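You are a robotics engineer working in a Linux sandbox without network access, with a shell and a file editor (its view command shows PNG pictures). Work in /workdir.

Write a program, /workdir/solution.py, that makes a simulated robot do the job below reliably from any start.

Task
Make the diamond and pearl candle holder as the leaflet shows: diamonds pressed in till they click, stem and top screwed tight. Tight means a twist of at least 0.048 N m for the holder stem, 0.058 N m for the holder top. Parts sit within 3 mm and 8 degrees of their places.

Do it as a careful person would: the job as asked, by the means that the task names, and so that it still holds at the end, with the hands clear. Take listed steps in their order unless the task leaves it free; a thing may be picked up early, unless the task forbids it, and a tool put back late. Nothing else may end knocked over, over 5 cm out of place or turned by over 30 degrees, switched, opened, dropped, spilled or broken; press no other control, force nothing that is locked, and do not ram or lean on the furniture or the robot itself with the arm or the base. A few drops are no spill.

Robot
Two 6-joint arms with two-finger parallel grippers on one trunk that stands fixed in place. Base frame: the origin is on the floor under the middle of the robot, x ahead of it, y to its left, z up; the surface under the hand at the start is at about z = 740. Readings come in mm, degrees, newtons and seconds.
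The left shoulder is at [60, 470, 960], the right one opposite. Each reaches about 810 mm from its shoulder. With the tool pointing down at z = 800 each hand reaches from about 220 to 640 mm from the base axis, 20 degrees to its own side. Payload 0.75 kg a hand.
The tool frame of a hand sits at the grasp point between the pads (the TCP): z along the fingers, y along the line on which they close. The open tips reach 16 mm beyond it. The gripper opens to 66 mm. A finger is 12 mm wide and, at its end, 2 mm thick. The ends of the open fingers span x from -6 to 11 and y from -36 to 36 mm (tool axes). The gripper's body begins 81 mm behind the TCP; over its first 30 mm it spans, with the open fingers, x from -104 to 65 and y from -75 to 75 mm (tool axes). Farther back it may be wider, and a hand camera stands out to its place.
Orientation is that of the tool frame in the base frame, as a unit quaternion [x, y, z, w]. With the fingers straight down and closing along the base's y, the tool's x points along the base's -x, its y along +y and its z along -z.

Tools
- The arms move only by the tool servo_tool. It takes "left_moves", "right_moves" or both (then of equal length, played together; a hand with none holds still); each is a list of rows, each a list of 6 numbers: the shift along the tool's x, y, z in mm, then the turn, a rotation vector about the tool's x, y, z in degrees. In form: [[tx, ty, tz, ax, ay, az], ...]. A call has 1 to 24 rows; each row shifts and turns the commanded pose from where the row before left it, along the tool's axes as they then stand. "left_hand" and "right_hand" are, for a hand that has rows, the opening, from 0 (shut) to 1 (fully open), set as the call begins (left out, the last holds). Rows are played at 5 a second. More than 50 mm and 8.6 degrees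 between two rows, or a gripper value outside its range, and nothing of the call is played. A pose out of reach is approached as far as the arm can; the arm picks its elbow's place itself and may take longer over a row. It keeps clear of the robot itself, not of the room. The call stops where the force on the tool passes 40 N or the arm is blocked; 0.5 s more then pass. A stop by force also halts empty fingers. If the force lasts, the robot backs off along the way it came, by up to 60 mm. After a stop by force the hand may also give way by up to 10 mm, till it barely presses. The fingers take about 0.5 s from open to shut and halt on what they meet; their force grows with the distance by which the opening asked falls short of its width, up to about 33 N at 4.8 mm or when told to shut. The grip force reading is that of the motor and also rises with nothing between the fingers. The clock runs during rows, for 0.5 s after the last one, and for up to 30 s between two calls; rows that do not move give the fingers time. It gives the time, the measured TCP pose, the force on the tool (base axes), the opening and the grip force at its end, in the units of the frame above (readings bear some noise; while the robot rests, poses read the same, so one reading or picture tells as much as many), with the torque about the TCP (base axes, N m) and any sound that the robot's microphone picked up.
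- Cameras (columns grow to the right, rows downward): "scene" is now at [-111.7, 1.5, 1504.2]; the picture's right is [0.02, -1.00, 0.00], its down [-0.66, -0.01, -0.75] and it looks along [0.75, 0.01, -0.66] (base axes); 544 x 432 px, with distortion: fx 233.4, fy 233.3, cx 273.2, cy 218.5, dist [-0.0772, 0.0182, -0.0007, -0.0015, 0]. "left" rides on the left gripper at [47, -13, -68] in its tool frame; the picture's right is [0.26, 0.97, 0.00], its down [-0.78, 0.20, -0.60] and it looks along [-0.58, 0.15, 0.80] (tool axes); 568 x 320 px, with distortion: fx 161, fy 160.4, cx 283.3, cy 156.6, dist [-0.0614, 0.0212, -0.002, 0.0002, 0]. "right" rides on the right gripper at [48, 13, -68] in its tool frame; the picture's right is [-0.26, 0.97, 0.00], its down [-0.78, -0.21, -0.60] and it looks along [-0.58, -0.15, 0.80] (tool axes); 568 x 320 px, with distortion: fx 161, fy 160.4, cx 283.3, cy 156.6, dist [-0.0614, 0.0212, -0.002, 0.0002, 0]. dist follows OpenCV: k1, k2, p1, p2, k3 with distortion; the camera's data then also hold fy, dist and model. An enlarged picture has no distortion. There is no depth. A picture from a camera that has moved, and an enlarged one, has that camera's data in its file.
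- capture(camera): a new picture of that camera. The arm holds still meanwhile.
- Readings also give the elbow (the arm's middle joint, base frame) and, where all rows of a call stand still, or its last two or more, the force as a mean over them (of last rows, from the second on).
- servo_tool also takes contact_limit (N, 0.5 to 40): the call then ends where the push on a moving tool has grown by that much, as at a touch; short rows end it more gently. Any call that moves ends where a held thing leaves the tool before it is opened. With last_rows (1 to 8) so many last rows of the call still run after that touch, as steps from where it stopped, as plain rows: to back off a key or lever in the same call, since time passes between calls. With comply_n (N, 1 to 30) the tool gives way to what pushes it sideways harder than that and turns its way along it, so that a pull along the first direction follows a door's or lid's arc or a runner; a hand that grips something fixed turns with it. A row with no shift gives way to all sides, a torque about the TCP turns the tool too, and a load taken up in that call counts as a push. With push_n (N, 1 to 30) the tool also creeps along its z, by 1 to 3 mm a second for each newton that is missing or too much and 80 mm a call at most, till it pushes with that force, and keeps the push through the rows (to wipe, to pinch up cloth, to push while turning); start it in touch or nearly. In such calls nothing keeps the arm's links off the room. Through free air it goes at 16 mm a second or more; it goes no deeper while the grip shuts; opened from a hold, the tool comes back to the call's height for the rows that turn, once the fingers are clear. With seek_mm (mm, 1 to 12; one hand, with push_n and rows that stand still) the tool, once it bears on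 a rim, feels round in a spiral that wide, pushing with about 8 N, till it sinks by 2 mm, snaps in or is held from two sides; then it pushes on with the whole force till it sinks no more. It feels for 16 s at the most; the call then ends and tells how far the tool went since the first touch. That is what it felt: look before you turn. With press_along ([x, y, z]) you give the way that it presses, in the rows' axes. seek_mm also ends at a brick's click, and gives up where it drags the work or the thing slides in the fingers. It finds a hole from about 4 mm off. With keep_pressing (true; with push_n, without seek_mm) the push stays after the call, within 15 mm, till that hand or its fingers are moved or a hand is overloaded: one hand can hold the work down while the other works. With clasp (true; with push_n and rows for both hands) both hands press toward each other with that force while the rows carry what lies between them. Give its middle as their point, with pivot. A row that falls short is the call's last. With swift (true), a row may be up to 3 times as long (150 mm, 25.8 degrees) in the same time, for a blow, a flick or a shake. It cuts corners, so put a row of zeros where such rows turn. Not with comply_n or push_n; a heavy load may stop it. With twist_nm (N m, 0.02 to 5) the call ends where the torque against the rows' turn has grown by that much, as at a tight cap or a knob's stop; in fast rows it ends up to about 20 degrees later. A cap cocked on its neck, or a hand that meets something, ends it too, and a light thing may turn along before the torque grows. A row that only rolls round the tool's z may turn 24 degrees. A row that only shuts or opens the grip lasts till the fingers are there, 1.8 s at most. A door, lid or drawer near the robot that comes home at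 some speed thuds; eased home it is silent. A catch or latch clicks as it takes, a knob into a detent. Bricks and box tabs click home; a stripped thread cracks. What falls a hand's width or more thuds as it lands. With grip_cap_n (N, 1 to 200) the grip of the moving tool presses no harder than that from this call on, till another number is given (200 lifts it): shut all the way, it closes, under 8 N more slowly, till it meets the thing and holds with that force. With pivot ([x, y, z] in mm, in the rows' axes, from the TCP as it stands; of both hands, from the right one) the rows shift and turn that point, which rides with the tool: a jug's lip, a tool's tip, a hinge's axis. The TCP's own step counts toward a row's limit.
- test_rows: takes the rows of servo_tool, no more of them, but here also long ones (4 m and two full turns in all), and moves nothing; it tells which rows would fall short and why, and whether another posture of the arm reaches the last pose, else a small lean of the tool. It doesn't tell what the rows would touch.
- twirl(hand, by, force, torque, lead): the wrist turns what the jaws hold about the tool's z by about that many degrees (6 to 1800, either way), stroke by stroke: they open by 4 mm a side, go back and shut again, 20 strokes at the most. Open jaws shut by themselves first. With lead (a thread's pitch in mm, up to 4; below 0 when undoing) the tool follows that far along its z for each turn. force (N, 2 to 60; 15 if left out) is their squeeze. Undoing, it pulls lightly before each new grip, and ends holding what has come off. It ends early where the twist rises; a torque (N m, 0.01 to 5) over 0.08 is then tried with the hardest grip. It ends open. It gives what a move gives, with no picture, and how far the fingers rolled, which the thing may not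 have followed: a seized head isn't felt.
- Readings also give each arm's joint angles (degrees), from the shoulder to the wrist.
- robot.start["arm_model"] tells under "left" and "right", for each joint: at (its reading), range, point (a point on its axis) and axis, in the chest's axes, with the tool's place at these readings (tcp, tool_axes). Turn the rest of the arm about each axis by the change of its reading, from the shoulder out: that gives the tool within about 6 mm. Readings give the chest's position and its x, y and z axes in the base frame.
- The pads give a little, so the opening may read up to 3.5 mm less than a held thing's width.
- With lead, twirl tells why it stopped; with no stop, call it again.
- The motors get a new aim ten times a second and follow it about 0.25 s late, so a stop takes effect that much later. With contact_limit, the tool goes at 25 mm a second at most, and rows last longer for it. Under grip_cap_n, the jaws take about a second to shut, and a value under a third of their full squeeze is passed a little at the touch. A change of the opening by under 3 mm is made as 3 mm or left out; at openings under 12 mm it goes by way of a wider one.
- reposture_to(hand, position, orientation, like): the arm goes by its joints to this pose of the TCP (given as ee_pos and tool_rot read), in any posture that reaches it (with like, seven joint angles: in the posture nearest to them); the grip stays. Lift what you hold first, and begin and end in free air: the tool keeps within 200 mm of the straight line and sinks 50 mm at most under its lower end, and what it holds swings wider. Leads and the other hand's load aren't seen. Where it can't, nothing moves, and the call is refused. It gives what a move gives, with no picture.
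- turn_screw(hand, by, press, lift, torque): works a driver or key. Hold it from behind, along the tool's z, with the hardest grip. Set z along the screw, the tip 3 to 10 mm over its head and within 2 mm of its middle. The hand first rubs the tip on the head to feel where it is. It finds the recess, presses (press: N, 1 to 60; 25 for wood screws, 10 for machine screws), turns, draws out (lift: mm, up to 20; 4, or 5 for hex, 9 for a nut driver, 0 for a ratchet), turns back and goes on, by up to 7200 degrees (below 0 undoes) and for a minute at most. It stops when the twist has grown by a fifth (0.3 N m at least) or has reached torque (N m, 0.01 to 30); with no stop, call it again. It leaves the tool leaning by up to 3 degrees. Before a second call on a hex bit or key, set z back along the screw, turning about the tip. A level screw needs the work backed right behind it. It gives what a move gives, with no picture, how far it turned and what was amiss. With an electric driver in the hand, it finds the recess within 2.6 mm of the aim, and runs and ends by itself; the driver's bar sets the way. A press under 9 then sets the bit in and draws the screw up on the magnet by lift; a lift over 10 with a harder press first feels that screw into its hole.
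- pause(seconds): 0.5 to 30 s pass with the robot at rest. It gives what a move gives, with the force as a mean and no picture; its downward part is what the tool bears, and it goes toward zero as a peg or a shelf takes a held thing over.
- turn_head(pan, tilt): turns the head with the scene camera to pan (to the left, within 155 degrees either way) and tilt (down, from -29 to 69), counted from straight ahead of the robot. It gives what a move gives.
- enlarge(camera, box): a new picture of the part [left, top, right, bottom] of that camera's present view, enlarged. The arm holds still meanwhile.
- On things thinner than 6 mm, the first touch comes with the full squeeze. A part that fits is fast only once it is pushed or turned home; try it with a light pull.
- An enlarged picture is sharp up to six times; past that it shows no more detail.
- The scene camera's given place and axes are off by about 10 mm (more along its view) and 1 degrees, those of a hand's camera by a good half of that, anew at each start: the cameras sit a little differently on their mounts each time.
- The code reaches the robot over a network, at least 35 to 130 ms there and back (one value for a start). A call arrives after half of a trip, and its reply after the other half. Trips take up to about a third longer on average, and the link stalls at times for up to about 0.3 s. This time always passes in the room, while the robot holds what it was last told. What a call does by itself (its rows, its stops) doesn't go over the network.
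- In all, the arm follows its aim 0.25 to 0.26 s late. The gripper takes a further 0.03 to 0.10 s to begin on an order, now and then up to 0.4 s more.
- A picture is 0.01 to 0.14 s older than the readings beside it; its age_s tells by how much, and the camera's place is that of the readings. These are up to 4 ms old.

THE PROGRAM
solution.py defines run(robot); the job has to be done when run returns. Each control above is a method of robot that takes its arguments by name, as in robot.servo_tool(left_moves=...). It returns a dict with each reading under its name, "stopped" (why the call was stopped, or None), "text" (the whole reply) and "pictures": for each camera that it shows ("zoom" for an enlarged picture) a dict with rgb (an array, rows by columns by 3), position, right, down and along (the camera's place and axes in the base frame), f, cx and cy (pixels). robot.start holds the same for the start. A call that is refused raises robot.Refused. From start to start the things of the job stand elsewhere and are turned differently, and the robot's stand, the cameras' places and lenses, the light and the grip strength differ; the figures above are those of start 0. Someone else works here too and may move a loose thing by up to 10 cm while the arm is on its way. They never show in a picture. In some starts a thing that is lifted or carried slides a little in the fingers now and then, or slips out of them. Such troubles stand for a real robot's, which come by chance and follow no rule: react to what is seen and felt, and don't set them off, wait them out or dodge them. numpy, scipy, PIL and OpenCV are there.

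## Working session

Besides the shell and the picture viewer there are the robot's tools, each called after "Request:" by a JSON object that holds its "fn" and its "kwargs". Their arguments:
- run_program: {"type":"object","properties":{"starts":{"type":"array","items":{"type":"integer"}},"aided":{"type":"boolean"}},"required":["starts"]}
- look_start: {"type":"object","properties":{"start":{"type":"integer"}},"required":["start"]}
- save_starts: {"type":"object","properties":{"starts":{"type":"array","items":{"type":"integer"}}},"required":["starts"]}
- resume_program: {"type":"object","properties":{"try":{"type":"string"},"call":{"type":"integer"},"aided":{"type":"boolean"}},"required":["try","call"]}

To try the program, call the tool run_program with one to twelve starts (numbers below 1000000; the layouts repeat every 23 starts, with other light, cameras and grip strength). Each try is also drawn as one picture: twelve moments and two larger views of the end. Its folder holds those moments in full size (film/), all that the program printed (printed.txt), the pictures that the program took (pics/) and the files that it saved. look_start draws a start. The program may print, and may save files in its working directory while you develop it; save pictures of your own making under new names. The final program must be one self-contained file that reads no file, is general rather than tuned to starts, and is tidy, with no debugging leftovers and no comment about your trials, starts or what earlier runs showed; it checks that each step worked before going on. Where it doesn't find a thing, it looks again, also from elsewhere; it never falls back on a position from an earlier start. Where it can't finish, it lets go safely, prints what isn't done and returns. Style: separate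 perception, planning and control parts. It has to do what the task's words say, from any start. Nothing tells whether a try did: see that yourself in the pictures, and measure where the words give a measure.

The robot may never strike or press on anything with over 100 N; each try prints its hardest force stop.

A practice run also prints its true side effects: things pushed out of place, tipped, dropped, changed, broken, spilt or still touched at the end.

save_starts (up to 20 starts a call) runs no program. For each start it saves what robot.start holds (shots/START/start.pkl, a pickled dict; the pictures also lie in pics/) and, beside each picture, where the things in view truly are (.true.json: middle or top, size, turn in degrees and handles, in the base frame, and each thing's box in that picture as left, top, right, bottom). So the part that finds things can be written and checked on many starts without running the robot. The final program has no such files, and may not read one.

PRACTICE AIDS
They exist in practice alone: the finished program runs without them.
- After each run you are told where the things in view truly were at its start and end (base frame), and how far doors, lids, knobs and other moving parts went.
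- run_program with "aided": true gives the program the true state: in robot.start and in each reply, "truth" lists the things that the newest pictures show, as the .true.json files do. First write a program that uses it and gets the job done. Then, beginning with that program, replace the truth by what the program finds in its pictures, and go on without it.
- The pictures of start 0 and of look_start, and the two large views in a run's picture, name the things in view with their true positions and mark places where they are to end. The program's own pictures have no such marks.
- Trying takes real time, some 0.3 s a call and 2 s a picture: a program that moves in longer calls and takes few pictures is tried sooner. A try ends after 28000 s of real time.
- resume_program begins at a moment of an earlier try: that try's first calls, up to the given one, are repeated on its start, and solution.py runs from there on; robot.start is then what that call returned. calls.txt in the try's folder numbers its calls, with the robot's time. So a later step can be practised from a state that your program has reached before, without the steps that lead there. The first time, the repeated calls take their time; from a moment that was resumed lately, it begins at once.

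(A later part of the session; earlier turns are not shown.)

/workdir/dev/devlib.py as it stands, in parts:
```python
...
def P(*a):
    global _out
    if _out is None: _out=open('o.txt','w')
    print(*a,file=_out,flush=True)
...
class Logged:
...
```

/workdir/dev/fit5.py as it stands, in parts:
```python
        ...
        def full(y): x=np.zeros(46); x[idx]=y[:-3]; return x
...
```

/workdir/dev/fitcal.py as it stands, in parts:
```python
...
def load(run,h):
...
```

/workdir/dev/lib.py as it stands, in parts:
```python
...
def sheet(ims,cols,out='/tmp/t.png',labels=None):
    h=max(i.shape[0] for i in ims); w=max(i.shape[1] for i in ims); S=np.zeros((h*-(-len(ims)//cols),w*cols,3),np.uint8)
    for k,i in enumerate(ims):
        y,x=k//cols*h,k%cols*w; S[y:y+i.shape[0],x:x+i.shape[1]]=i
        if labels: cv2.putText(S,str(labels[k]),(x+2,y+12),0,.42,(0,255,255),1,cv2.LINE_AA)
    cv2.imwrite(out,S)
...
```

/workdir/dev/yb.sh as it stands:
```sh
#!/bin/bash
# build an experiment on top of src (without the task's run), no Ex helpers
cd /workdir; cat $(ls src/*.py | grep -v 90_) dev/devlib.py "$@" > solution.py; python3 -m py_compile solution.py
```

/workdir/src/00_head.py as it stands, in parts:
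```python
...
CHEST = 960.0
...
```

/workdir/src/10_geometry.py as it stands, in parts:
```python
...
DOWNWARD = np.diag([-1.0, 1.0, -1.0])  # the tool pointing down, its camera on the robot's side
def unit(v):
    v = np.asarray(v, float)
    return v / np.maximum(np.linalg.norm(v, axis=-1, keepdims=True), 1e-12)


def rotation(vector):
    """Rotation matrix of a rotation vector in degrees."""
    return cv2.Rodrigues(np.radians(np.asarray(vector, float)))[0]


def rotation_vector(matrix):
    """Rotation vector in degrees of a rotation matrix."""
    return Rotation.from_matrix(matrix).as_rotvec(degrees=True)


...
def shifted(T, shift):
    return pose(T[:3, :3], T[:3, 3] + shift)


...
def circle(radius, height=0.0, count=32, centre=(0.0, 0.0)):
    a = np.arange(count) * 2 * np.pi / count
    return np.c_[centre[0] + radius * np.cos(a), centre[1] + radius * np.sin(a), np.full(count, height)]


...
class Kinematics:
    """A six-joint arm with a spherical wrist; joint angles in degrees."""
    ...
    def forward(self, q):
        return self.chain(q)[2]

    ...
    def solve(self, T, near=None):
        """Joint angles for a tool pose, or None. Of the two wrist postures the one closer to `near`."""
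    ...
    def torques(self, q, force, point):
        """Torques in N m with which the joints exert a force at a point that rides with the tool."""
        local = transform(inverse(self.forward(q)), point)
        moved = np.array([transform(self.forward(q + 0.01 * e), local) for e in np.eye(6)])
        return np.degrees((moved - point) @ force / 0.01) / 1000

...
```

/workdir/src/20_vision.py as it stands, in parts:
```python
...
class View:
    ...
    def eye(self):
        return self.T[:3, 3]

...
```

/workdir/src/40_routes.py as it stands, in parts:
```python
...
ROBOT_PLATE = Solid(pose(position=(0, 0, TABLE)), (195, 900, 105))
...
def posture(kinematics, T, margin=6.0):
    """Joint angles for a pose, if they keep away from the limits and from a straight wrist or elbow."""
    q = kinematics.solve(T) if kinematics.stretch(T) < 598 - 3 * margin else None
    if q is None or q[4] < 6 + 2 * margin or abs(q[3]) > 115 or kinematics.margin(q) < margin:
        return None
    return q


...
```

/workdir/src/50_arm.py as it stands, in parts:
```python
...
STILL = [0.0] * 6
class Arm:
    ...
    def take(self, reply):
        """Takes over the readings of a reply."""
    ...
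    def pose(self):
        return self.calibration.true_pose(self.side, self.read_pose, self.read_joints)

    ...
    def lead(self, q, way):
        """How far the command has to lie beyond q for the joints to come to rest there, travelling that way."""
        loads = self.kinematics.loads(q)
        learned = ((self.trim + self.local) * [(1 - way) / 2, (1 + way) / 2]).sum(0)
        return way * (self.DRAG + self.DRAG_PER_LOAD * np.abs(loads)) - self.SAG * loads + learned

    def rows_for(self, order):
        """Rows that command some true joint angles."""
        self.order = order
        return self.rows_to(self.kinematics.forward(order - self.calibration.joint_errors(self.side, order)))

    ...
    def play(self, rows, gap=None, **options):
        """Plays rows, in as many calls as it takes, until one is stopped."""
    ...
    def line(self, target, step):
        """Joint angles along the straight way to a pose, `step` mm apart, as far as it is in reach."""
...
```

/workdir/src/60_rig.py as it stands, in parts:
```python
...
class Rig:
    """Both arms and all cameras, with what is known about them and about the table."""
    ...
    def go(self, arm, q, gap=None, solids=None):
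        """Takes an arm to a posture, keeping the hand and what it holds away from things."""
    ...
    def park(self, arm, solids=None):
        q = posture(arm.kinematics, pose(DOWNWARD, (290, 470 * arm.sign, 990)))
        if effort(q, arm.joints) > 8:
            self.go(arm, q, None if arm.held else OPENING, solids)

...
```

Request:
{"fn": "run_program", "kwargs": {"starts": [3,13], "aided": true}}

```text
start 3: the program ran to its end; ended at 467 s after 223 calls; force stops 0; side effects: none; picture: runs/030_start3/film.png
truly, at the start (base frame, mm): holder foot middle [469.0, -4.0, 749.0], turned -172.0 degrees; large white pearl middle [493.0, -123.0, 762.0], turned -108.0 degrees; large pink pearl middle [587.0, -206.0, 762.0], turned -138.0 degrees; large white pearl middle [483.0, -356.0, 750.0], turned 44.0 degrees; pearl band middle [584.0, -313.0, 755.0], turned 134.0 degrees; votive candle middle [506.0, -267.0, 779.0], turned 104.0 degrees; large diamond middle [599.0, 356.0, 749.0], turned -87.0 degrees; large diamond middle [465.0, 220.0, 761.0], turned -90.0 degrees; large diamond middle [465.0, 168.0, 761.0], turned -90.0 degrees; large diamond middle [457.0, 335.0, 749.0], turned 53.0 degrees; large diamond middle [626.0, 168.0, 753.0], turned -34.0 degrees; large diamond middle [515.0, 168.0, 761.0], turned -90.0 degrees; holder stem middle [575.0, 220.0, 793.0], turned -90.0 degrees; holder top middle [520.0, 107.0, 764.0], turned -113.0 degrees; pearl stand middle [535.0, -203.0, 750.0], turned -85.0 degrees; diamond stand middle [520.0, 220.0, 747.0], turned -90.0 degrees
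truly, at the end (base frame, mm): holder foot middle [469.0, -4.0, 749.0], turned -172.0 degrees; large white pearl middle [493.0, -123.0, 762.0], turned -108.0 degrees; large pink pearl middle [587.0, -206.0, 762.0], turned -138.0 degrees; large white pearl middle [483.0, -356.0, 750.0], turned 44.0 degrees; pearl band middle [584.0, -313.0, 755.0], turned 134.0 degrees; votive candle middle [506.0, -267.0, 779.0], turned 104.0 degrees; large diamond middle [599.0, 356.0, 749.0], turned -87.0 degrees; large diamond middle [465.0, 220.0, 761.0], turned -90.0 degrees; large diamond middle [465.0, 168.0, 761.0], turned -90.0 degrees; large diamond middle [457.0, 335.0, 749.0], turned 53.0 degrees; large diamond middle [626.0, 168.0, 753.0], turned -34.0 degrees; large diamond middle [515.0, 168.0, 761.0], turned -90.0 degrees; holder stem middle [575.0, 220.0, 793.0], turned -90.0 degrees; holder top middle [520.0, 107.0, 764.0], turned -113.0 degrees; diamond stand middle [520.0, 220.0, 747.0], turned -90.0 degrees; pearl stand middle [535.0, -203.0, 750.0], turned -85.0 degrees

start 13: the program ran to its end; ended at 473 s after 228 calls; force stops 0; side effects: none; picture: runs/030_start13/film.png
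truly, at the start (base frame, mm): holder foot middle [460.0, -12.0, 749.0], turned 84.0 degrees; large white pearl middle [516.0, -180.0, 762.0], turned 163.0 degrees; large pink pearl middle [606.0, -201.0, 762.0], turned 18.0 degrees; large white pearl middle [469.0, -316.0, 751.0], turned -171.0 degrees; pearl band middle [604.0, -303.0, 758.0], turned 58.0 degrees; votive candle middle [521.0, -331.0, 767.0], turned 78.0 degrees; large diamond middle [521.0, 358.0, 750.0], turned 30.0 degrees; large diamond middle [409.0, 133.0, 750.0], turned 18.0 degrees; large diamond middle [392.0, 181.0, 749.0], turned 100.0 degrees; large diamond middle [588.0, 359.0, 750.0], turned -79.0 degrees; large diamond middle [316.0, 179.0, 750.0], turned 155.0 degrees; large diamond middle [590.0, -55.0, 750.0], turned -41.0 degrees; holder stem middle [575.0, 220.0, 793.0], turned -90.0 degrees; holder top middle [523.0, -118.0, 776.0], turned -166.0 degrees; diamond stand middle [520.0, 220.0, 747.0], turned -90.0 degrees
truly, at the end (base frame, mm): holder foot middle [460.0, -12.0, 749.0], turned 84.0 degrees; large white pearl middle [516.0, -180.0, 762.0], turned 163.0 degrees; large pink pearl middle [606.0, -201.0, 762.0], turned 18.0 degrees; large white pearl middle [469.0, -316.0, 751.0], turned -171.0 degrees; pearl band middle [604.0, -303.0, 758.0], turned 58.0 degrees; votive candle middle [521.0, -331.0, 767.0], turned 78.0 degrees; large diamond middle [521.0, 358.0, 750.0], turned 30.0 degrees; large diamond middle [409.0, 133.0, 750.0], turned 18.0 degrees; large diamond middle [392.0, 181.0, 749.0], turned 100.0 degrees; large diamond middle [588.0, 359.0, 750.0], turned -79.0 degrees; large diamond middle [316.0, 179.0, 750.0], turned 155.0 degrees; large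 diamond middle [590.0, -55.0, 750.0], turned -41.0 degrees; holder stem middle [575.0, 220.0, 793.0], turned -90.0 degrees; holder top middle [523.0, -118.0, 776.0], turned -166.0 degrees; diamond stand middle [520.0, 220.0, 747.0], turned -90.0 degrees; pearl stand middle [535.0, -200.0, 750.0], turned -90.0 degrees
```

```bash
cd /workdir; cat runs/030_start3/o.txt; echo; cat runs/030_start13/o.txt
```

```text
left 0 0 go [-1.2 -3.1 -1.4] wait [-0.8 -3.  -1.3] over [-1.3 -0.4  0.3] in [-0.3  0.7  0.5] wait [-0.8  0.7 -0.2]
left 1 0 go [-2.1  0.5 -0.4] wait [-1.6  0.6 -0.3] over [-1.   0.7 -1.4] aim [-0.3 -0.5 -1.4] aim [-0.1 -0.4 -1.2] aim [-0.  -0.5 -1. ] in [ 0.9 -0.4 -0.5] wait [ 0.6 -0.1 -1.7]
left 0 15 go [ 0.3 -0.2  0.1] wait [ 0.5 -0.2  0. ] over [ 0.  -0.3 -0.3] in [-0.  -0.6  1.6] wait [-0.5 -1.   0.8]
left 1 15 go [-1.9  0.4 -2.9] wait [-2.3  0.2 -3.1] over [-0.4  0.9  2.3] aim [-0.1 -0.4  2.4] in [ 2.  -0.3  1.1] wait [ 2.  -0.3  0.9]
left 0 30 go [ 0.8 -0.3  0.1] wait [ 0.6 -0.3  0.4] over [0.4 0.3 0.1] in [ 0.5 -0.2  0.6] wait [-0.  -0.5 -0.2]
left 1 30 go [ 0.5  3.1 -0.2] wait [0.5 2.8 0.1] over [ 0.7 -0.2  0.2] aim [ 0.4 -0.3 -0.1] aim [ 0.3  0.  -0.4] in [1.  0.2 1.1] wait [0.8 0.1 0.7]
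left 0 0 go [0.3 0.2 0.1] wait [0.5 0.1 0.1] over [-1.1  0.3 -0.5] in [1.6 0.9 0.1] wait [ 1.2  0.9 -0.6]
left 1 0 go [-1.   0.9  0.9] wait [-0.7  0.9  0.9] over [-0.5  0.5 -2.4] aim [1.5 0.5 1.2] aim [1.1 0.4 1.5] aim [1.3 0.5 1.7] in [2.9 0.4 3.5] wait [3.1 0.3 3.2]
left 0 15 go [ 0.5 -1.3  0.2] wait [ 0.8 -1.9  0.7] over [-0.5 -0.3 -0.2] in [ 0.1 -0.2 -0.3] wait [-0.3 -0.1 -0.9]
left 1 15 go [-2.1 -1.4 -3.4] wait [-2.  -1.2 -3.7] over [1.9 0.3 2.9] aim [0.1 0.2 3.1] in [1.5 0.7 1.4] wait [1.2 0.5 0.8]
left 0 30 go [0.9 0.7 0.4] wait [0.6 0.6 0.7] over [-0.4 -0.8 -0.8] in [ 0.1 -1.   0.9] wait [-0.1 -1.1  0.5]
left 1 30 go [ 0.2 -0.9 -0.6] wait [-0.1 -0.9 -1. ] over [ 0.1 -0.5  0. ] aim [ 0.1 -0.6 -0.2] aim [0.2 0.8 0.4] aim [0.4 0.7 0.7] in [ 1.3 -0.2  1.2] wait [ 1.4 -0.2  1. ]
left 0 0 go [ 1.1 -1.3  1.4] wait [ 1.3 -1.2  1.5] over [0.4 0.4 0.7] in [-0.8 -0.3 -1.9] wait [-0.8 -0.5 -2.2]
left 1 0 go [-0.1  0.5 -0.1] wait [-0.3  0.3  0.2] over [ 0.1 -0.1 -0.5] in [-0.1  0.1 -0.6] wait [-0.   0.1 -0.9]
right 0 0 go [ 0.4  1.6 -0.7] wait [ 0.9  1.5 -0.6] over [-2.  -0.8 -0.5] in [-1.2 -1.7 -2.1] wait [-1.  -1.8 -2.4]
right 1 0 go [ 0.1 -0.2 -0.9] wait [ 0.3 -0.2 -0.9] over [ 1.2 -0.2  1.3] aim [-0.9 -0.2  1.2] aim [-0.1 -0.1 -0.9] in [-1.  -0.8  0.6] wait [-0.9 -0.7  0.3]
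right 0 15 go [0.6 0.3 0.3] wait [0.5 0.3 0.7] over [ 1.4 -0.7  1.7] in [-0.8 -0.2 -1.7] wait [-1.  -0.1 -2.1]
right 1 15 go [-0.1 -0.4 -2.3] wait [-0.4 -0.4 -2.8] over [-0.1 -0.2  1.1] in [1.2 0.4 1.5] wait [1.2 0.4 1.1]
right 0 30 go [ 1.2  1.  -0.7] wait [ 1.   1.  -0.4] over [1.1 0.7 1.8] in [-1.  -1.  -1.3] wait [-1.3 -1.1 -1.9]
right 1 30 go [-1.5 -1.9 -1.5] wait [-0.9 -1.9 -1.3] over [-0.3  0.1 -0.3] in [-0.6 -0.2  0.1] wait [-0.2 -0.2  0.1]
right 0 0 go [-1.2 -1.4  0.1] wait [-0.9 -1.5  0.2] over [-1.  -0.6  0.3] in [-2.4 -0.5 -1.5] wait [-2.1 -0.5 -1.5]
right 1 0 go [-0.9  0.5 -1.2] wait [-0.6  0.6 -1. ] over [-0.7  0.3 -1.8] aim [-0.5  0.4 -3.2] aim [-0.6  0.  -3.1] aim [-0.6  0.  -3. ] in [ 0.6 -0.4  3.8] wait [ 0.4 -0.4  3.3]
right 0 15 go [-0.2 -0.9 -0.2] wait [-0.4 -1.   0.2] over [ 0.8 -0.2  1.7] in [-1.2  0.4 -0.9] wait [-1.4  0.6 -1.3]
right 1 15 go [-1.2  0.5 -0.8] wait [-1.1  0.5 -1. ] over [-0.4  0.4  0.7] aim [-0.5  0.7  0.7] aim [-0.5  0.4  0.8] aim [-0.2  0.3  0.7] in [ 0.1 -0.   0.1] wait [ 0.1 -0.  -0.4]
right 0 30 go [ 0.8 -0.1 -1. ] wait [ 0.6 -0.  -0.8] over [-0.2  0.9 -0.9] in [-1.9 -0.3 -1.2] wait [-1.9 -0.4 -1.4]
right 1 30 go [-0.6 -0.8 -1.8] wait [-0.1 -0.9 -1.8] over [ 0.9 -0.   1.9] aim [-0.7 -0.2  1.1] aim [ 1.5 -0.2  2.2] aim [-0.3  0.1  1.3] in [ 0.6 -0.7  0.9] wait [ 0.4 -0.7  0.4]
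right 0 0 go [ 0.2 -0.8 -0.7] wait [ 0.4 -0.7 -0.6] over [1.  0.2 4.6] in [ 0.3  0.3 -1.2] wait [-0.5  0.2 -1.7]
right 1 0 go [-0.4 -0.6 -1.2] wait [-0.5 -0.4 -0.8] over [ 0.2 -0.4  1.1] aim [ 0.2 -0.2  1. ] in [-0.5 -0.2 -1.4] wait [-0.4 -0.2 -1.5]

left 0 0 go [-1.3 -2.3  0.1] wait [-0.7 -2.3  0.1] over [-0.4  0.6  0.4] in [ 0.4 -0.3  0.3] wait [ 0.  -0.2 -0.5]
left 1 0 go [-0.5 -0.4 -0.1] wait [-0.4 -0.4 -0.1] over [-1.   0.2 -0.8] aim [0.7 0.  0.6] aim [0.8 0.1 0.7] aim [0.9 0.  0.8] in [1.2 0.  0. ] wait [ 1.3 -0.  -0.4]
left 0 15 go [ 0.   0.4 -0.1] wait [-0.1  0.4 -0.5] over [-0.4  0.1  0.3] in [-0.   0.4  0.8] wait [-0.2  0.2  0.2]
left 1 15 go [-0.6  0.2 -2.4] wait [-1.   0.2 -2.8] over [ 1.4 -0.3  2.8] aim [-0.  -0.4  2.2] in [-0.9 -0.  -0.2] wait [-0.7  0.  -0.4]
left 0 30 go [ 0.8  0.7 -0.8] wait [ 0.7  0.6 -0.5] over [ 0.4 -1.1  0.4] in [-0.6 -0.6 -0.4] wait [-0.6 -0.6 -0.7]
left 1 30 go [2.1 3.  0.3] wait [1.4 2.7 0.2] over [-0.1 -0.7  1.3] aim [-0.9 -0.3  0.7] aim [-0.9 -0.4  0.9] aim [0.1 1.  1.6] in [ 2.2 -0.1  2.2] wait [ 2.1 -0.1  1.2]
left 0 0 go [-0.4 -0.1 -0.8] wait [-0.3 -0.2 -0.8] over [-0.6 -0.3 -0. ] in [-0.  -0.1 -0. ] wait [-0.2 -0.2 -0.6]
left 1 0 go [ 0.8 -0.3 -0.6] wait [ 1.1 -0.2 -0.6] over [0.1 0.3 1.6] in [0.2 0.5 0.3] wait [ 0.1  0.5 -0.2]
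left 0 15 go [ 0.2 -0.4 -0.9] wait [ 0.4 -0.5 -0.9] over [-0.2 -0.5 -0.2] in [-0.3 -0.3  1.8] wait [-0.6 -0.5  1.2]
left 1 15 go [-1.8 -0.5 -1.1] wait [-1.7 -0.4 -1.1] over [ 0.7 -0.5  2.2] aim [-1.9 -0.8  2.2] aim [ 1.  -0.3  2.1] aim [ 1.  -0.3  2.1] in [ 0.5 -0.3 -1.4] wait [ 0.7 -0.3 -1.5]
left 0 30 go [1.1 0.8 0.6] wait [1.  0.6 0.9] over [-1.4 -0.4 -0.7] in [0.5 0.8 0.9] wait [0.3 0.7 0.6]
left 1 30 go [ 1.5 -2.   1.8] wait [ 0.9 -2.   1.2] over [ 0.6 -0.4  0. ] aim [ 0.6 -0.5 -0.2] aim [ 0.5 -0.5 -0.2] aim [-1.2  0.1 -1. ] in [1.7 0.6 1.5] wait [1.4 0.5 1.1]
left 0 0 go [ 0.3 -0.7  1.4] wait [ 0.5 -0.6  1.5] over [-0.9  1.4 -1.7] in [0.7 0.5 0.5] wait [0.6 0.4 0. ]
left 1 0 go [ 1.5 -2.6 -1.6] wait [ 1.4 -2.6 -1.3] over [ 0.9 -1.   1. ] aim [-0.7  0.3  0.7] aim [-0.5  0.3  0.9] aim [-0.4  0.5  1. ] in [2.5 1.  2.8] wait [2.  1.2 2.3]
right 0 0 go [-2.4  2.9  2.5] wait [-2.   2.5  2.3] over [-1.1  0.5  0.7] in [ 0.1  0.2 -1.3] wait [-0.2  0.3 -1.8]
right 1 0 go [ 2.3 -0.1  0.9] wait [2.6 0.1 1. ] over [-1.5  0.8 -3.1] aim [ 1.  -0.2 -3.3] aim [-0.3 -0.2 -5.1] in [-1.5 -0.2  0.9] wait [-1.7 -0.1  0.5]
right 0 15 go [ 0.7  1.  -0.5] wait [ 0.6  1.  -0.1] over [-0.3 -1.7 -0.5] in [-0.8 -0.   1. ] wait [-0.8  0.1  0.6]
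right 1 15 go [-0.6  0.2 -1.7] wait [-0.9  0.1 -2.2] over [ 1.1 -0.3  2.4] aim [-0.4  0.1  1.7] aim [-0.4  0.2  1.9] in [-0.8 -0.  -1.3] wait [-0.7 -0.1 -1.6]
right 0 30 go [0.9 0.9 0.1] wait [0.7 1.4 0.5] over [ 0.4 -0.1  0.8] in [-0.3 -0.6 -0.1] wait [-1.  -0.6 -0.9]
right 1 30 go [ 0.2  0.2 -0.6] wait [ 1.9 -0.1 -0.2] over [-0.8 -0.9 -1.3] aim [-0.8  0.6 -1.4] aim [-0.8 -1.5 -1.4] aim [ 1.4 -0.1  0.3] in [1.  1.  3.1] wait [0.9 0.7 2.3]
right 0 0 go [-0.7  0.8 -0.3] wait [-0.6  0.6 -0.3] over [-0.1  0.2  0.8] in [-0.9 -1.1 -1.4] wait [-1.  -1.1 -1.9]
right 1 0 go [-1.2 -1.  -1.9] wait [-0.9 -0.8 -1.9] over [-0.6 -0.6  2.7] aim [-0.4  0.3  2.6] aim [0.8 0.3 2.9] aim [0.8 0.2 2.9] in [1.6 0.2 1.7] wait [1.3 0.2 1. ]
right 0 15 go [ 1.3 -0.3  0.7] wait [ 1.1 -0.4  1.2] over [-1.5  0.  -1.1] in [ 0.3 -0.1  0.4] wait [ 0.1 -0.1 -0.1]
right 1 15 go [-0.5 -0.2 -1.5] wait [-0.7  0.1 -1.9] over [-0.2 -1.1  1. ] aim [-0.6 -0.5 -0.1] aim [-1.2 -0.7 -3.8] aim [-0.9  0.4 -4. ] in [-1.1  0.4  0.8] wait [-0.9  0.5  0.6]
right 0 30 go [-0.2 -0.3  0.1] wait [-0.7  0.   0.1] over [-0.9  0.4 -0.6] in [0.1 0.4 0.1] wait [-0.1  0.3 -0.2]
right 1 30 go [-0.5  0.1 -0.5] wait [-0.1  0.3 -0.4] over [-1.8  1.5 -2.4] aim [-0.5  0.3 -1.6] aim [-0.4  0.5 -1.4] aim [-0.4 -0.6 -1.3] in [2.4 0.1 3.1] wait [2.3 0.1 2.6]
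right 0 0 go [-1.  -0.1 -0.6] wait [-0.8 -0.2 -0.5] over [-1.5 -0.6 -0.9] in [ 0.9 -0.1  3.5] wait [0.4 0.  2.7]
right 1 0 go [-0.6 -0.9 -0.8] wait [-0.7 -0.8 -0.5] over [-0.3 -0.1  1. ] in [-1.   0.4  0.1] wait [-0.8  0.4 -0.2]
```

```bash
cd /workdir; cat > dev/e23.py <<'EOF'
def run(robot):
    R=Logged(robot); rig=Rig(R); arm=rig.arms[0]; k=arm.kinematics
    for a in rig.arms: rig.park(a)
    T=pose(rotation(Z*-50)@DOWNWARD,(335,0,830))
    rig.go(arm,posture(k,T),solids=[ROBOT_PLATE]); out=[]
    for j,step,n in((1,.04,55),(2,.04,45),(0,.03,35),(4,.04,35)):
        for way in(1,-1):
            for i in range(n):
                o=arm.order.copy(); o[j]+=way*step
                r=arm.play(arm.rows_for(o))
                out.append((j,way,o,k.solve(arm.command,o),k.solve(arm.read_pose,o),arm.read_joints,arm.read_pose,r['left_force'],r['left_wrist_torque']))
    _pickle.dump(out,open('ramp.pkl','wb'))
EOF
dev/yb.sh dev/e23.py
```

```text
(no output)
```

Request:
{"fn": "run_program", "kwargs": {"starts": [3], "aided": true}}

```text
start 3: the program ran to its end; ended at 291 s after 345 calls; force stops 0; side effects: none; picture: runs/031_start3/film.png
truly, at the start (base frame, mm): holder foot middle [469.0, -4.0, 749.0], turned -172.0 degrees; large white pearl middle [493.0, -123.0, 762.0], turned -108.0 degrees; large pink pearl middle [587.0, -206.0, 762.0], turned -138.0 degrees; large white pearl middle [483.0, -356.0, 750.0], turned 44.0 degrees; pearl band middle [584.0, -313.0, 755.0], turned 134.0 degrees; votive candle middle [506.0, -267.0, 779.0], turned 104.0 degrees; large diamond middle [599.0, 356.0, 749.0], turned -87.0 degrees; large diamond middle [465.0, 220.0, 761.0], turned -90.0 degrees; large diamond middle [465.0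, 168.0, 761.0], turned -90.0 degrees; large diamond middle [457.0, 335.0, 749.0], turned 53.0 degrees; large diamond middle [626.0, 168.0, 753.0], turned -34.0 degrees; large diamond middle [515.0, 168.0, 761.0], turned -90.0 degrees; holder stem middle [575.0, 220.0, 793.0], turned -90.0 degrees; holder top middle [520.0, 107.0, 764.0], turned -113.0 degrees; pearl stand middle [535.0, -203.0, 750.0], turned -85.0 degrees; diamond stand middle [520.0, 220.0, 747.0], turned -90.0 degrees
truly, at the end (base frame, mm): holder foot middle [469.0, -4.0, 749.0], turned -172.0 degrees; large white pearl middle [493.0, -123.0, 762.0], turned -108.0 degrees; large pink pearl middle [587.0, -206.0, 762.0], turned -138.0 degrees; large white pearl middle [483.0, -356.0, 750.0], turned 44.0 degrees; pearl band middle [584.0, -313.0, 755.0], turned 134.0 degrees; votive candle middle [506.0, -267.0, 779.0], turned 104.0 degrees; large diamond middle [599.0, 356.0, 749.0], turned -87.0 degrees; large diamond middle [465.0, 220.0, 761.0], turned -90.0 degrees; large diamond middle [465.0, 168.0, 761.0], turned -90.0 degrees; large diamond middle [457.0, 335.0, 749.0], turned 53.0 degrees; large diamond middle [626.0, 168.0, 753.0], turned -34.0 degrees; large diamond middle [515.0, 168.0, 761.0], turned -90.0 degrees; holder stem middle [575.0, 220.0, 793.0], turned -90.0 degrees; holder top middle [520.0, 107.0, 764.0], turned -113.0 degrees; pearl stand middle [535.0, -203.0, 750.0], turned -85.0 degrees; diamond stand middle [520.0, 220.0, 747.0], turned -90.0 degrees
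```

```bash
cd /workdir; python3 -c "import matplotlib; print(matplotlib.__version__)"; cat > dev/plot.py <<'EOF'
import numpy as np,cv2
COL=[(255,0,0),(0,140,0),(0,0,255),(200,0,200),(0,160,200),(90,90,90)]
def plot(series,title='',size=(560,300),dots=True):
    W,H=size; im=np.full((H,W,3),255,np.uint8)
    xs=np.concatenate([np.asarray(s[0],float) for s in series]); ys=np.concatenate([np.asarray(s[1],float) for s in series])
    x0,x1,y0,y1=xs.min(),xs.max()+1e-9,ys.min(),ys.max()+1e-9
    f=lambda x,y:(int(45+(x-x0)/(x1-x0)*(W-55)),int(H-22-(y-y0)/(y1-y0)*(H-42)))
    def ticks(a,b):
        s=10**np.floor(np.log10((b-a)/4)); s*=[m for m in(1,2,5,10) if (b-a)/(s*m)<=9][0]; return np.arange(np.ceil(a/s),np.floor(b/s)+1)*s
    for t in ticks(x0,x1): cv2.line(im,f(t,y0),f(t,y1),(225,)*3); cv2.putText(im,'%g'%round(t,4),(f(t,y0)[0]-10,H-6),0,.35,(0,0,0))
    for t in ticks(y0,y1): cv2.line(im,f(x0,t),f(x1,t),(225,)*3); cv2.putText(im,'%g'%round(t,4),(2,f(x0,t)[1]+3),0,.35,(0,0,0))
    for s,c in zip(series,COL*9):
        p=[f(x,y) for x,y in zip(s[0],s[1])]
        if len(s)<3: cv2.polylines(im,[np.array(p)],False,c,1,cv2.LINE_AA)
        if dots or len(s)>2:
            for u in p: cv2.circle(im,u,2,c,-1)
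    cv2.putText(im,title,(50,13),0,.45,(0,0,0)); return im
EOF
cat > dev/t19.py <<'EOF'
exec(open('/workdir/dev/lib.py').read()); exec(open('/workdir/dev/plot.py').read())
D=pickle.load(open(sorted(glob.glob('runs/*/ramp.pkl'))[-1],'rb')); ims=[]
st=pickle.load(open('shots/3/start.pkl','rb')); k=Kinematics(st['arm_model']['left'],np.array([0,0,CHEST]))
for j in(1,2,0,4):
    d=[x for x in D if x[0]==j]; c=np.array([x[3][j] for x in d]); q=np.array([x[4][j] for x in d]); n=np.arange(len(d))
    tau=np.array([k.torques(x[4],np.array(x[7]),x[6][:3,3])[j]+ (np.array(x[8])@rotation_vector(k.forward(x[4]+np.eye(6)[j])[:3,:3]@k.forward(x[4])[:3,:3].T)) for x in d])
    ims+=[plot([(n,c-c[0]),(n,q-q[0]),(n,np.array([x[5][j] for x in d])-d[0][5][j])],'joint %d cmd(blue) ik(green) read(red)'%j),plot([(c-q,tau)],'torque vs cmd-q')]
sheet(ims,2)
EOF
python3 dev/t19.py
```

```text
Traceback (most recent call last):
  File "<string>", line 1, in <module>
    import matplotlib; print(matplotlib.__version__)
    ^^^^^^^^^^^^^^^^^
ModuleNotFoundError: No module named 'matplotlib'
```

View /tmp/t.png

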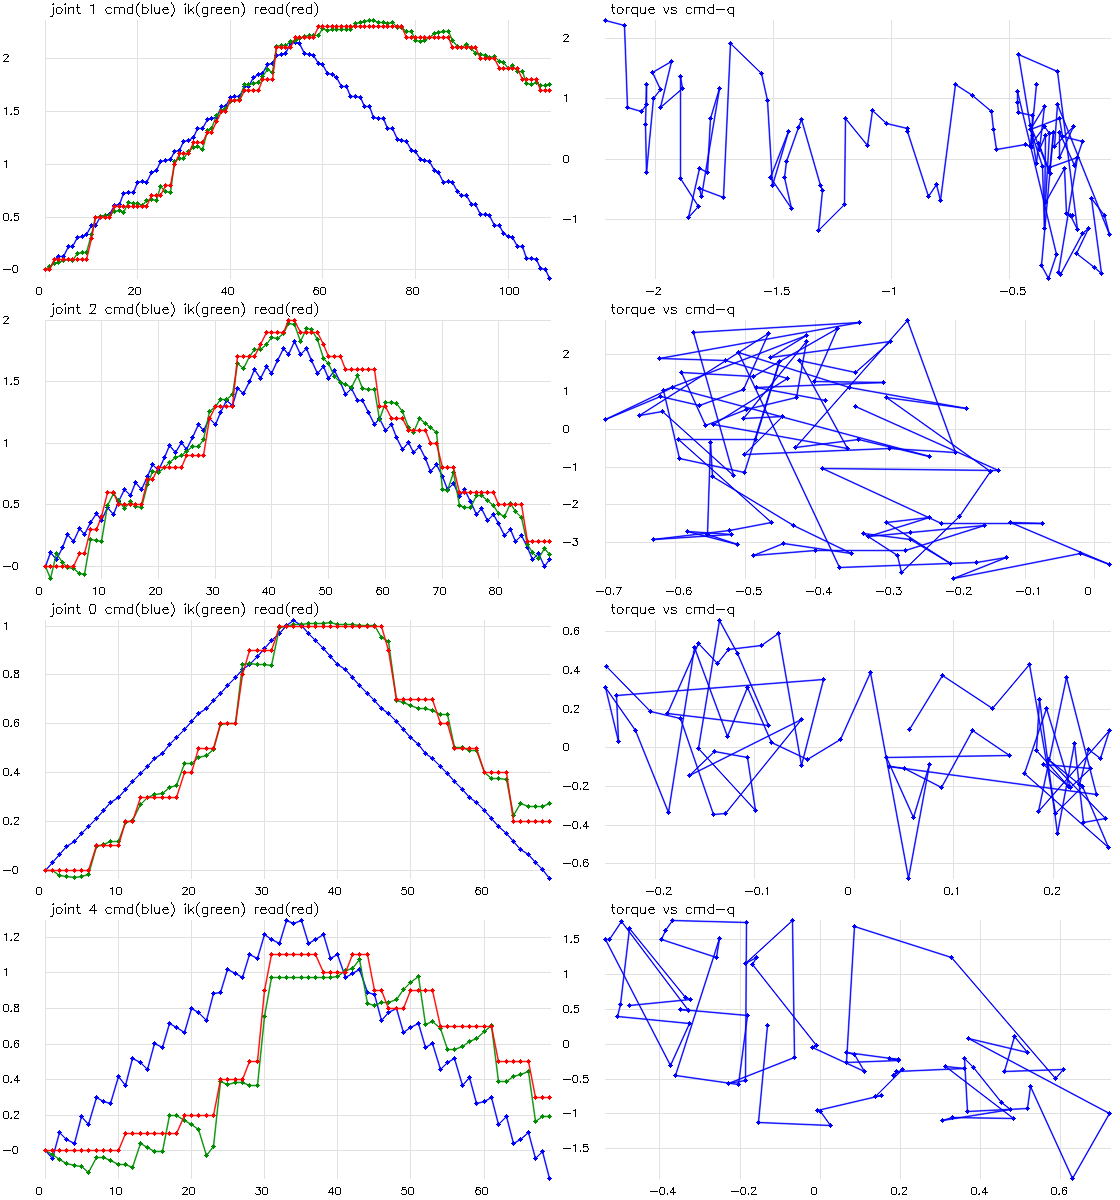

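```bash
cd /workdir; cat > dev/t19.py <<'EOF'
exec(open('/workdir/dev/lib.py').read()); exec(open('/workdir/dev/plot.py').read())
D=pickle.load(open(sorted(glob.glob('runs/*/ramp.pkl'))[-1],'rb')); ims=[]
n=np.arange(len(D))
for j in range(5):
    c=np.array([x[3][j] for x in D]); q=np.array([x[4][j] for x in D]); r=np.array([x[5][j] for x in D])
    ims+=[plot([(n,c-c[0]),(n,q-q[0]),(n,r-r[0])],'joint %d cmd(blue) ik(green) read(red)'%j,(1300,190),False)]
F=np.array([x[7] for x in D]); rad=unit([275,-470,0]); tan=np.cross(Z,rad)
ims+=[plot([(n,F@rad),(n,F@tan),(n,F[:,2])],'F rad(blue) tan(green) z(red)',(1300,230),False)]
sheet(ims,1)
EOF
python3 dev/t19.py
```

```text
(no output)
```

View /tmp/t.png

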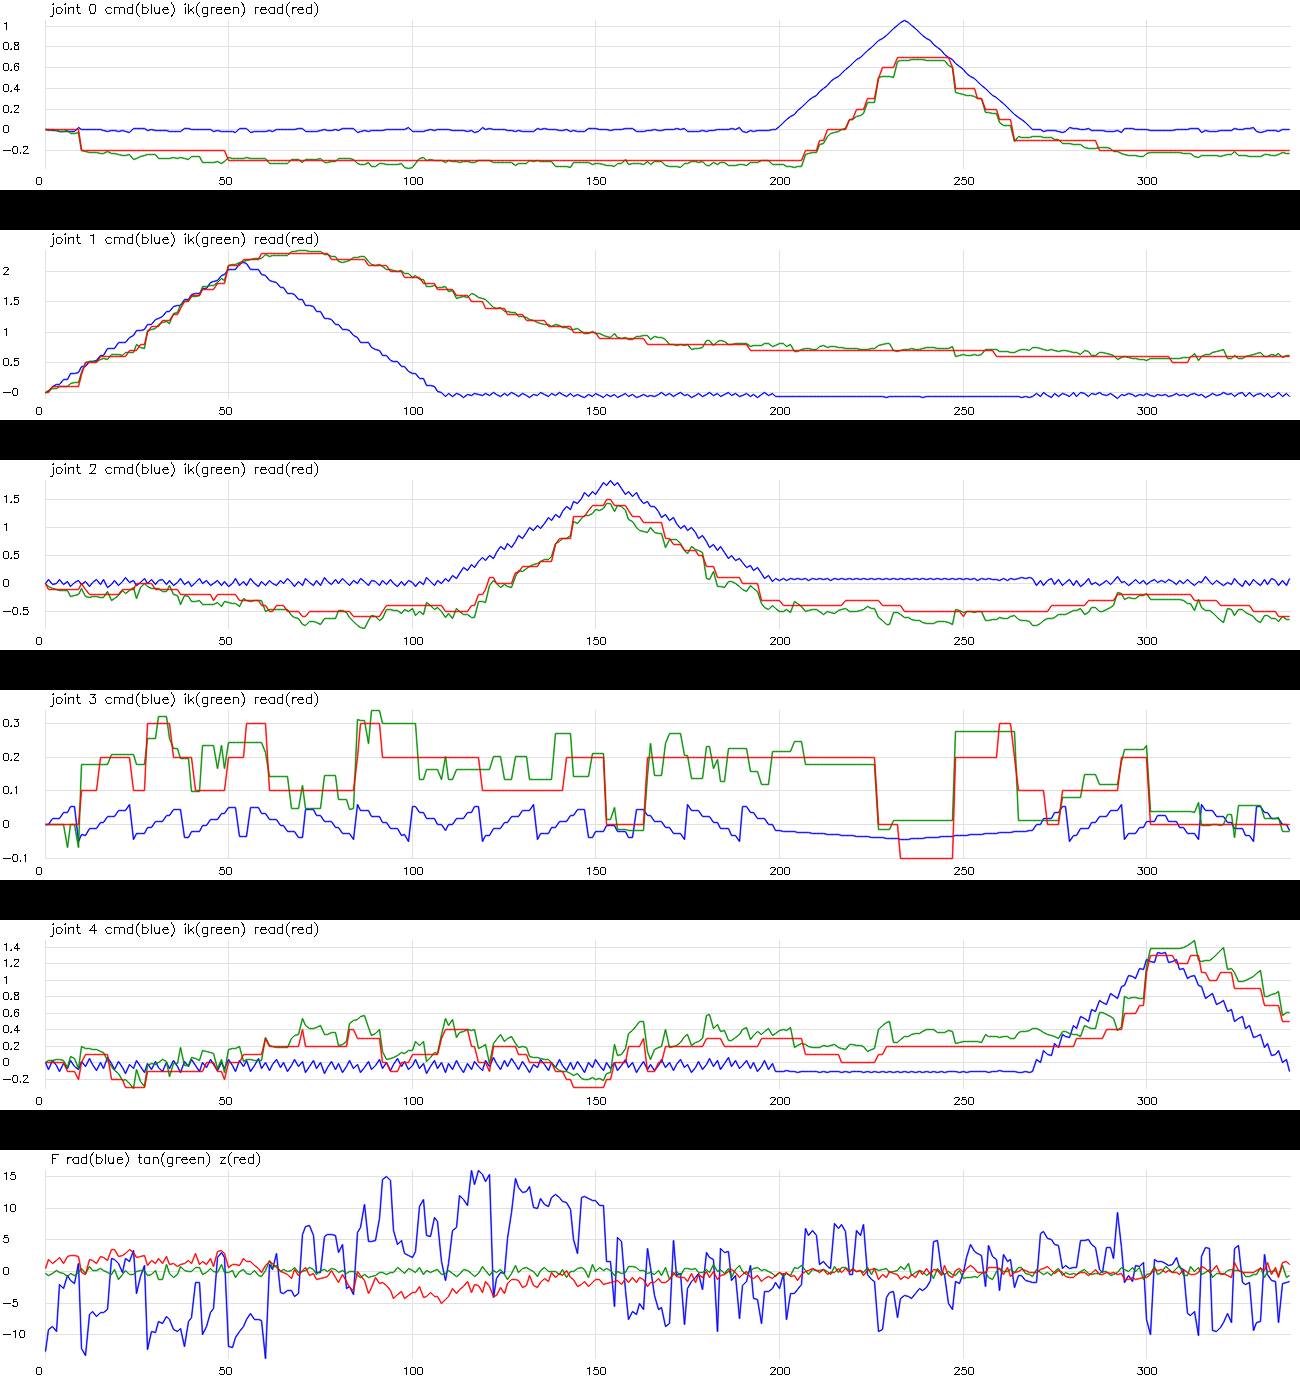

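```bash
cd /workdir; cat > dev/e24.py <<'EOF'
def run(robot):
    R=Logged(robot); rig=Rig(R); arm=rig.arms[0]; k=arm.kinematics; rng=np.random.default_rng(0)
    for a in rig.arms: rig.park(a)
    Rm=rotation(Z*-50)@DOWNWARD; rad=unit([275,-470,0]); B=np.array([rad,np.cross(Z,rad),Z])
    rig.go(arm,posture(k,pose(Rm,(335,0,830))),solids=[ROBOT_PLATE])
    def order(T,way):
        q=k.solve(T); return q+arm.lead(q,way)
    def absolute(o):
        arm.order=o; arm.command=k.forward(o)
        arm.take(R.reposture_to(hand='left',position=arm.command[:3,3].tolist(),orientation=Rotation.from_matrix(arm.command[:3,:3]).as_quat().tolist()))
    way=np.array([0,1,0,0,-1,0.])
    for mode in ('same','2.5','7.5','1.25','repo','15','shake'):
        E=[];Q=[]
        for t in range(12):
            T=pose(Rm,np.array([335,0,800.])+(rng.uniform(-4,4,3) if mode!='same' else 0))
            rows=arm.rows_for(order(shifted(T,Z*45),way))+[STILL]
            for z in(30,15): rows+=arm.rows_for(order(shifted(T,Z*z),way))
            zs={'same':(7.5,5,2.5,0),'2.5':(7.5,5,2.5,0),'7.5':(7.5,0),'1.25':np.arange(7.5,-.1,-1.25),'repo':(7.5,),'15':(0,),'shake':(7.5,5,2.5,0)}[mode]
            for z in zs: rows+=arm.rows_for(order(shifted(T,Z*z),way))
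            if mode=='shake':
                o=arm.order
                for s in(1,-1,1,-1,0): rows+=arm.rows_for(o+np.eye(6)[5]*3*s)
            arm.play(rows+[STILL])
            if mode=='repo': absolute(order(T,way))
            E.append(B@(arm.pose[:3,3]-T[:3,3])); Q.append(k.solve(arm.pose)-k.solve(T))
        P(mode,'mean',np.mean(E,0),'sd',np.std(E,0),'joint sd',np.std(Q,0),'mean',np.mean(Q,0))
        P(np.array(E).T.round(1))
EOF
dev/yb.sh dev/e24.py
```

```text
(no output)
```

Request:
{"fn": "run_program", "kwargs": {"starts": [3], "aided": true}}

```text
start 3: the program ran to its end; ended at 230 s after 101 calls; force stops 0; side effects: none; picture: runs/032_start3/film.png
truly, at the start (base frame, mm): holder foot middle [469.0, -4.0, 749.0], turned -172.0 degrees; large white pearl middle [493.0, -123.0, 762.0], turned -108.0 degrees; large pink pearl middle [587.0, -206.0, 762.0], turned -138.0 degrees; large white pearl middle [483.0, -356.0, 750.0], turned 44.0 degrees; pearl band middle [584.0, -313.0, 755.0], turned 134.0 degrees; votive candle middle [506.0, -267.0, 779.0], turned 104.0 degrees; large diamond middle [599.0, 356.0, 749.0], turned -87.0 degrees; large diamond middle [465.0, 220.0, 761.0], turned -90.0 degrees; large diamond middle [465.0, 168.0, 761.0], turned -90.0 degrees; large diamond middle [457.0, 335.0, 749.0], turned 53.0 degrees; large diamond middle [626.0, 168.0, 753.0], turned -34.0 degrees; large diamond middle [515.0, 168.0, 761.0], turned -90.0 degrees; holder stem middle [575.0, 220.0, 793.0], turned -90.0 degrees; holder top middle [520.0, 107.0, 764.0], turned -113.0 degrees; pearl stand middle [535.0, -203.0, 750.0], turned -85.0 degrees; diamond stand middle [520.0, 220.0, 747.0], turned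 -90.0 degrees
truly, at the end (base frame, mm): holder foot middle [469.0, -4.0, 749.0], turned -172.0 degrees; large white pearl middle [493.0, -123.0, 762.0], turned -108.0 degrees; large pink pearl middle [587.0, -206.0, 762.0], turned -138.0 degrees; large white pearl middle [483.0, -356.0, 750.0], turned 44.0 degrees; pearl band middle [584.0, -313.0, 755.0], turned 134.0 degrees; votive candle middle [506.0, -267.0, 779.0], turned 104.0 degrees; large diamond middle [599.0, 356.0, 749.0], turned -87.0 degrees; large diamond middle [465.0, 220.0, 761.0], turned -90.0 degrees; large diamond middle [465.0, 168.0, 761.0], turned -90.0 degrees; large diamond middle [457.0, 335.0, 749.0], turned 53.0 degrees; large diamond middle [626.0, 168.0, 753.0], turned -34.0 degrees; large diamond middle [515.0, 168.0, 761.0], turned -90.0 degrees; holder stem middle [575.0, 220.0, 793.0], turned -90.0 degrees; holder top middle [520.0, 107.0, 764.0], turned -113.0 degrees; pearl stand middle [535.0, -203.0, 750.0], turned -85.0 degrees; diamond stand middle [520.0, 220.0, 747.0], turned -90.0 degrees
```

```bash
cd /workdir; cat runs/032_start3/o.txt
```

```text
same mean [ 1.73 -0.07  1.52] sd [0.32 0.26 0.46] joint sd [0.04 0.08 0.16 0.07 0.12 0.06] mean [-0.01  0.08 -0.47  0.05  0.17 -0.19]
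[[ 2.1  2.   1.6  1.8  1.6  2.1  1.8  1.7  1.7  0.9  1.6  2. ]
 [-0.9 -0.1 -0.1 -0.1 -0.1 -0.   0.1  0.2  0.2  0.1 -0.   0.1]
 [ 1.2  1.4  1.2  2.2  1.9  1.7  1.6  1.8  2.   0.4  1.2  1.7]]
2.5 mean [1.8  0.51 2.08] sd [0.33 1.16 0.5 ] joint sd [0.12 0.06 0.12 0.04 0.08 0.09] mean [-0.04  0.   -0.43 -0.06  0.15 -0.19]
[[ 1.8  2.1  1.7  1.6  1.9  2.1  1.3  1.9  1.3  2.   2.4  1.4]
 [ 0.2  1.6 -1.4 -1.4  1.3  2.   1.7  1.4 -0.9  0.1  1.1  0.5]
 [ 1.9  2.6  2.2  2.   2.2  2.1  1.7  2.5  0.7  2.7  2.4  2.1]]
7.5 mean [1.96 0.84 2.37] sd [0.44 0.91 0.33] joint sd [0.1  0.08 0.18 0.04 0.14 0.1 ] mean [-0.07 -0.03 -0.43 -0.05  0.13 -0.22]
[[ 2.1  2.2  1.7  1.1  2.4  1.6  1.6  2.1  2.2  1.4  2.4  2.6]
 [ 0.5  1.2  0.7 -1.1  1.9  1.   1.  -0.3  2.5  0.6  0.5  1.7]
 [ 2.7  2.2  2.2  1.9  1.9  2.7  1.9  2.7  2.6  2.4  2.4  2.8]]
1.25 mean [1.5  0.15 1.39] sd [0.64 0.91 0.73] joint sd [0.09 0.06 0.16 0.05 0.08 0.08] mean [ 0.    0.04 -0.36 -0.05  0.1  -0.2 ]
[[ 0.9  1.8  1.5  1.6  2.1  2.3  1.4  2.5  1.5  1.6  1.1 -0. ]
 [-0.8  0.6 -0.   1.2  1.  -0.3 -1.1 -0.4  1.4 -0.5 -0.9  1.6]
 [ 0.3  1.8  1.4  1.6  1.9  2.4  1.3  1.8  1.6  1.4  1.6 -0.4]]
repo mean [1.71 0.49 2.17] sd [0.31 1.18 0.55] joint sd [0.12 0.1  0.15 0.04 0.12 0.1 ] mean [-0.03 -0.04 -0.37 -0.05  0.12 -0.22]
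[[ 1.7  2.4  1.4  1.9  1.6  1.8  1.4  1.9  1.3  2.   1.3  1.6]
 [ 2.2  2.  -0.6  1.6  1.3  0.4 -1.   1.3 -0.9  0.9 -1.2 -0.3]
 [ 2.5  2.2  2.6  2.2  2.5  2.1  2.6  2.3  1.1  3.   1.1  2. ]]
15 mean [ 1.48 -0.06  1.91] sd [0.32 0.89 0.41] joint sd [0.1  0.06 0.15 0.02 0.13 0.13] mean [ 0.02 -0.06 -0.27 -0.04  0.05 -0.16]
[[ 1.1  1.5  1.9  1.   1.7  2.   1.4  1.4  1.1  1.2  1.6  1.8]
 [ 0.6 -0.3  1.1 -0.9 -1.2  1.4 -1.3  1.2 -0.4 -0.2 -0.6 -0.1]
 [ 1.8  1.9  2.2  1.7  2.5  2.5  2.   1.6  1.7  0.9  2.4  1.9]]
shake mean [ 0.92  0.92 -0.59] sd [0.43 0.87 0.96] joint sd [0.08 0.08 0.15 0.09 0.17 0.15] mean [-0.06  0.13 -0.12 -0.11 -0.17 -0.49]
[[ 1.   1.   0.9  0.6  1.4  0.9  1.1  0.   0.6  0.9  0.7  1.9]
 [ 1.3  1.   2.   1.7  1.5  1.5  0.3  1.3 -1.3  0.9  1.1 -0.1]
 [-0.5  0.4  0.2 -1.6  0.6 -0.4  0.7 -2.5 -1.6 -1.  -1.2 -0.3]]
```

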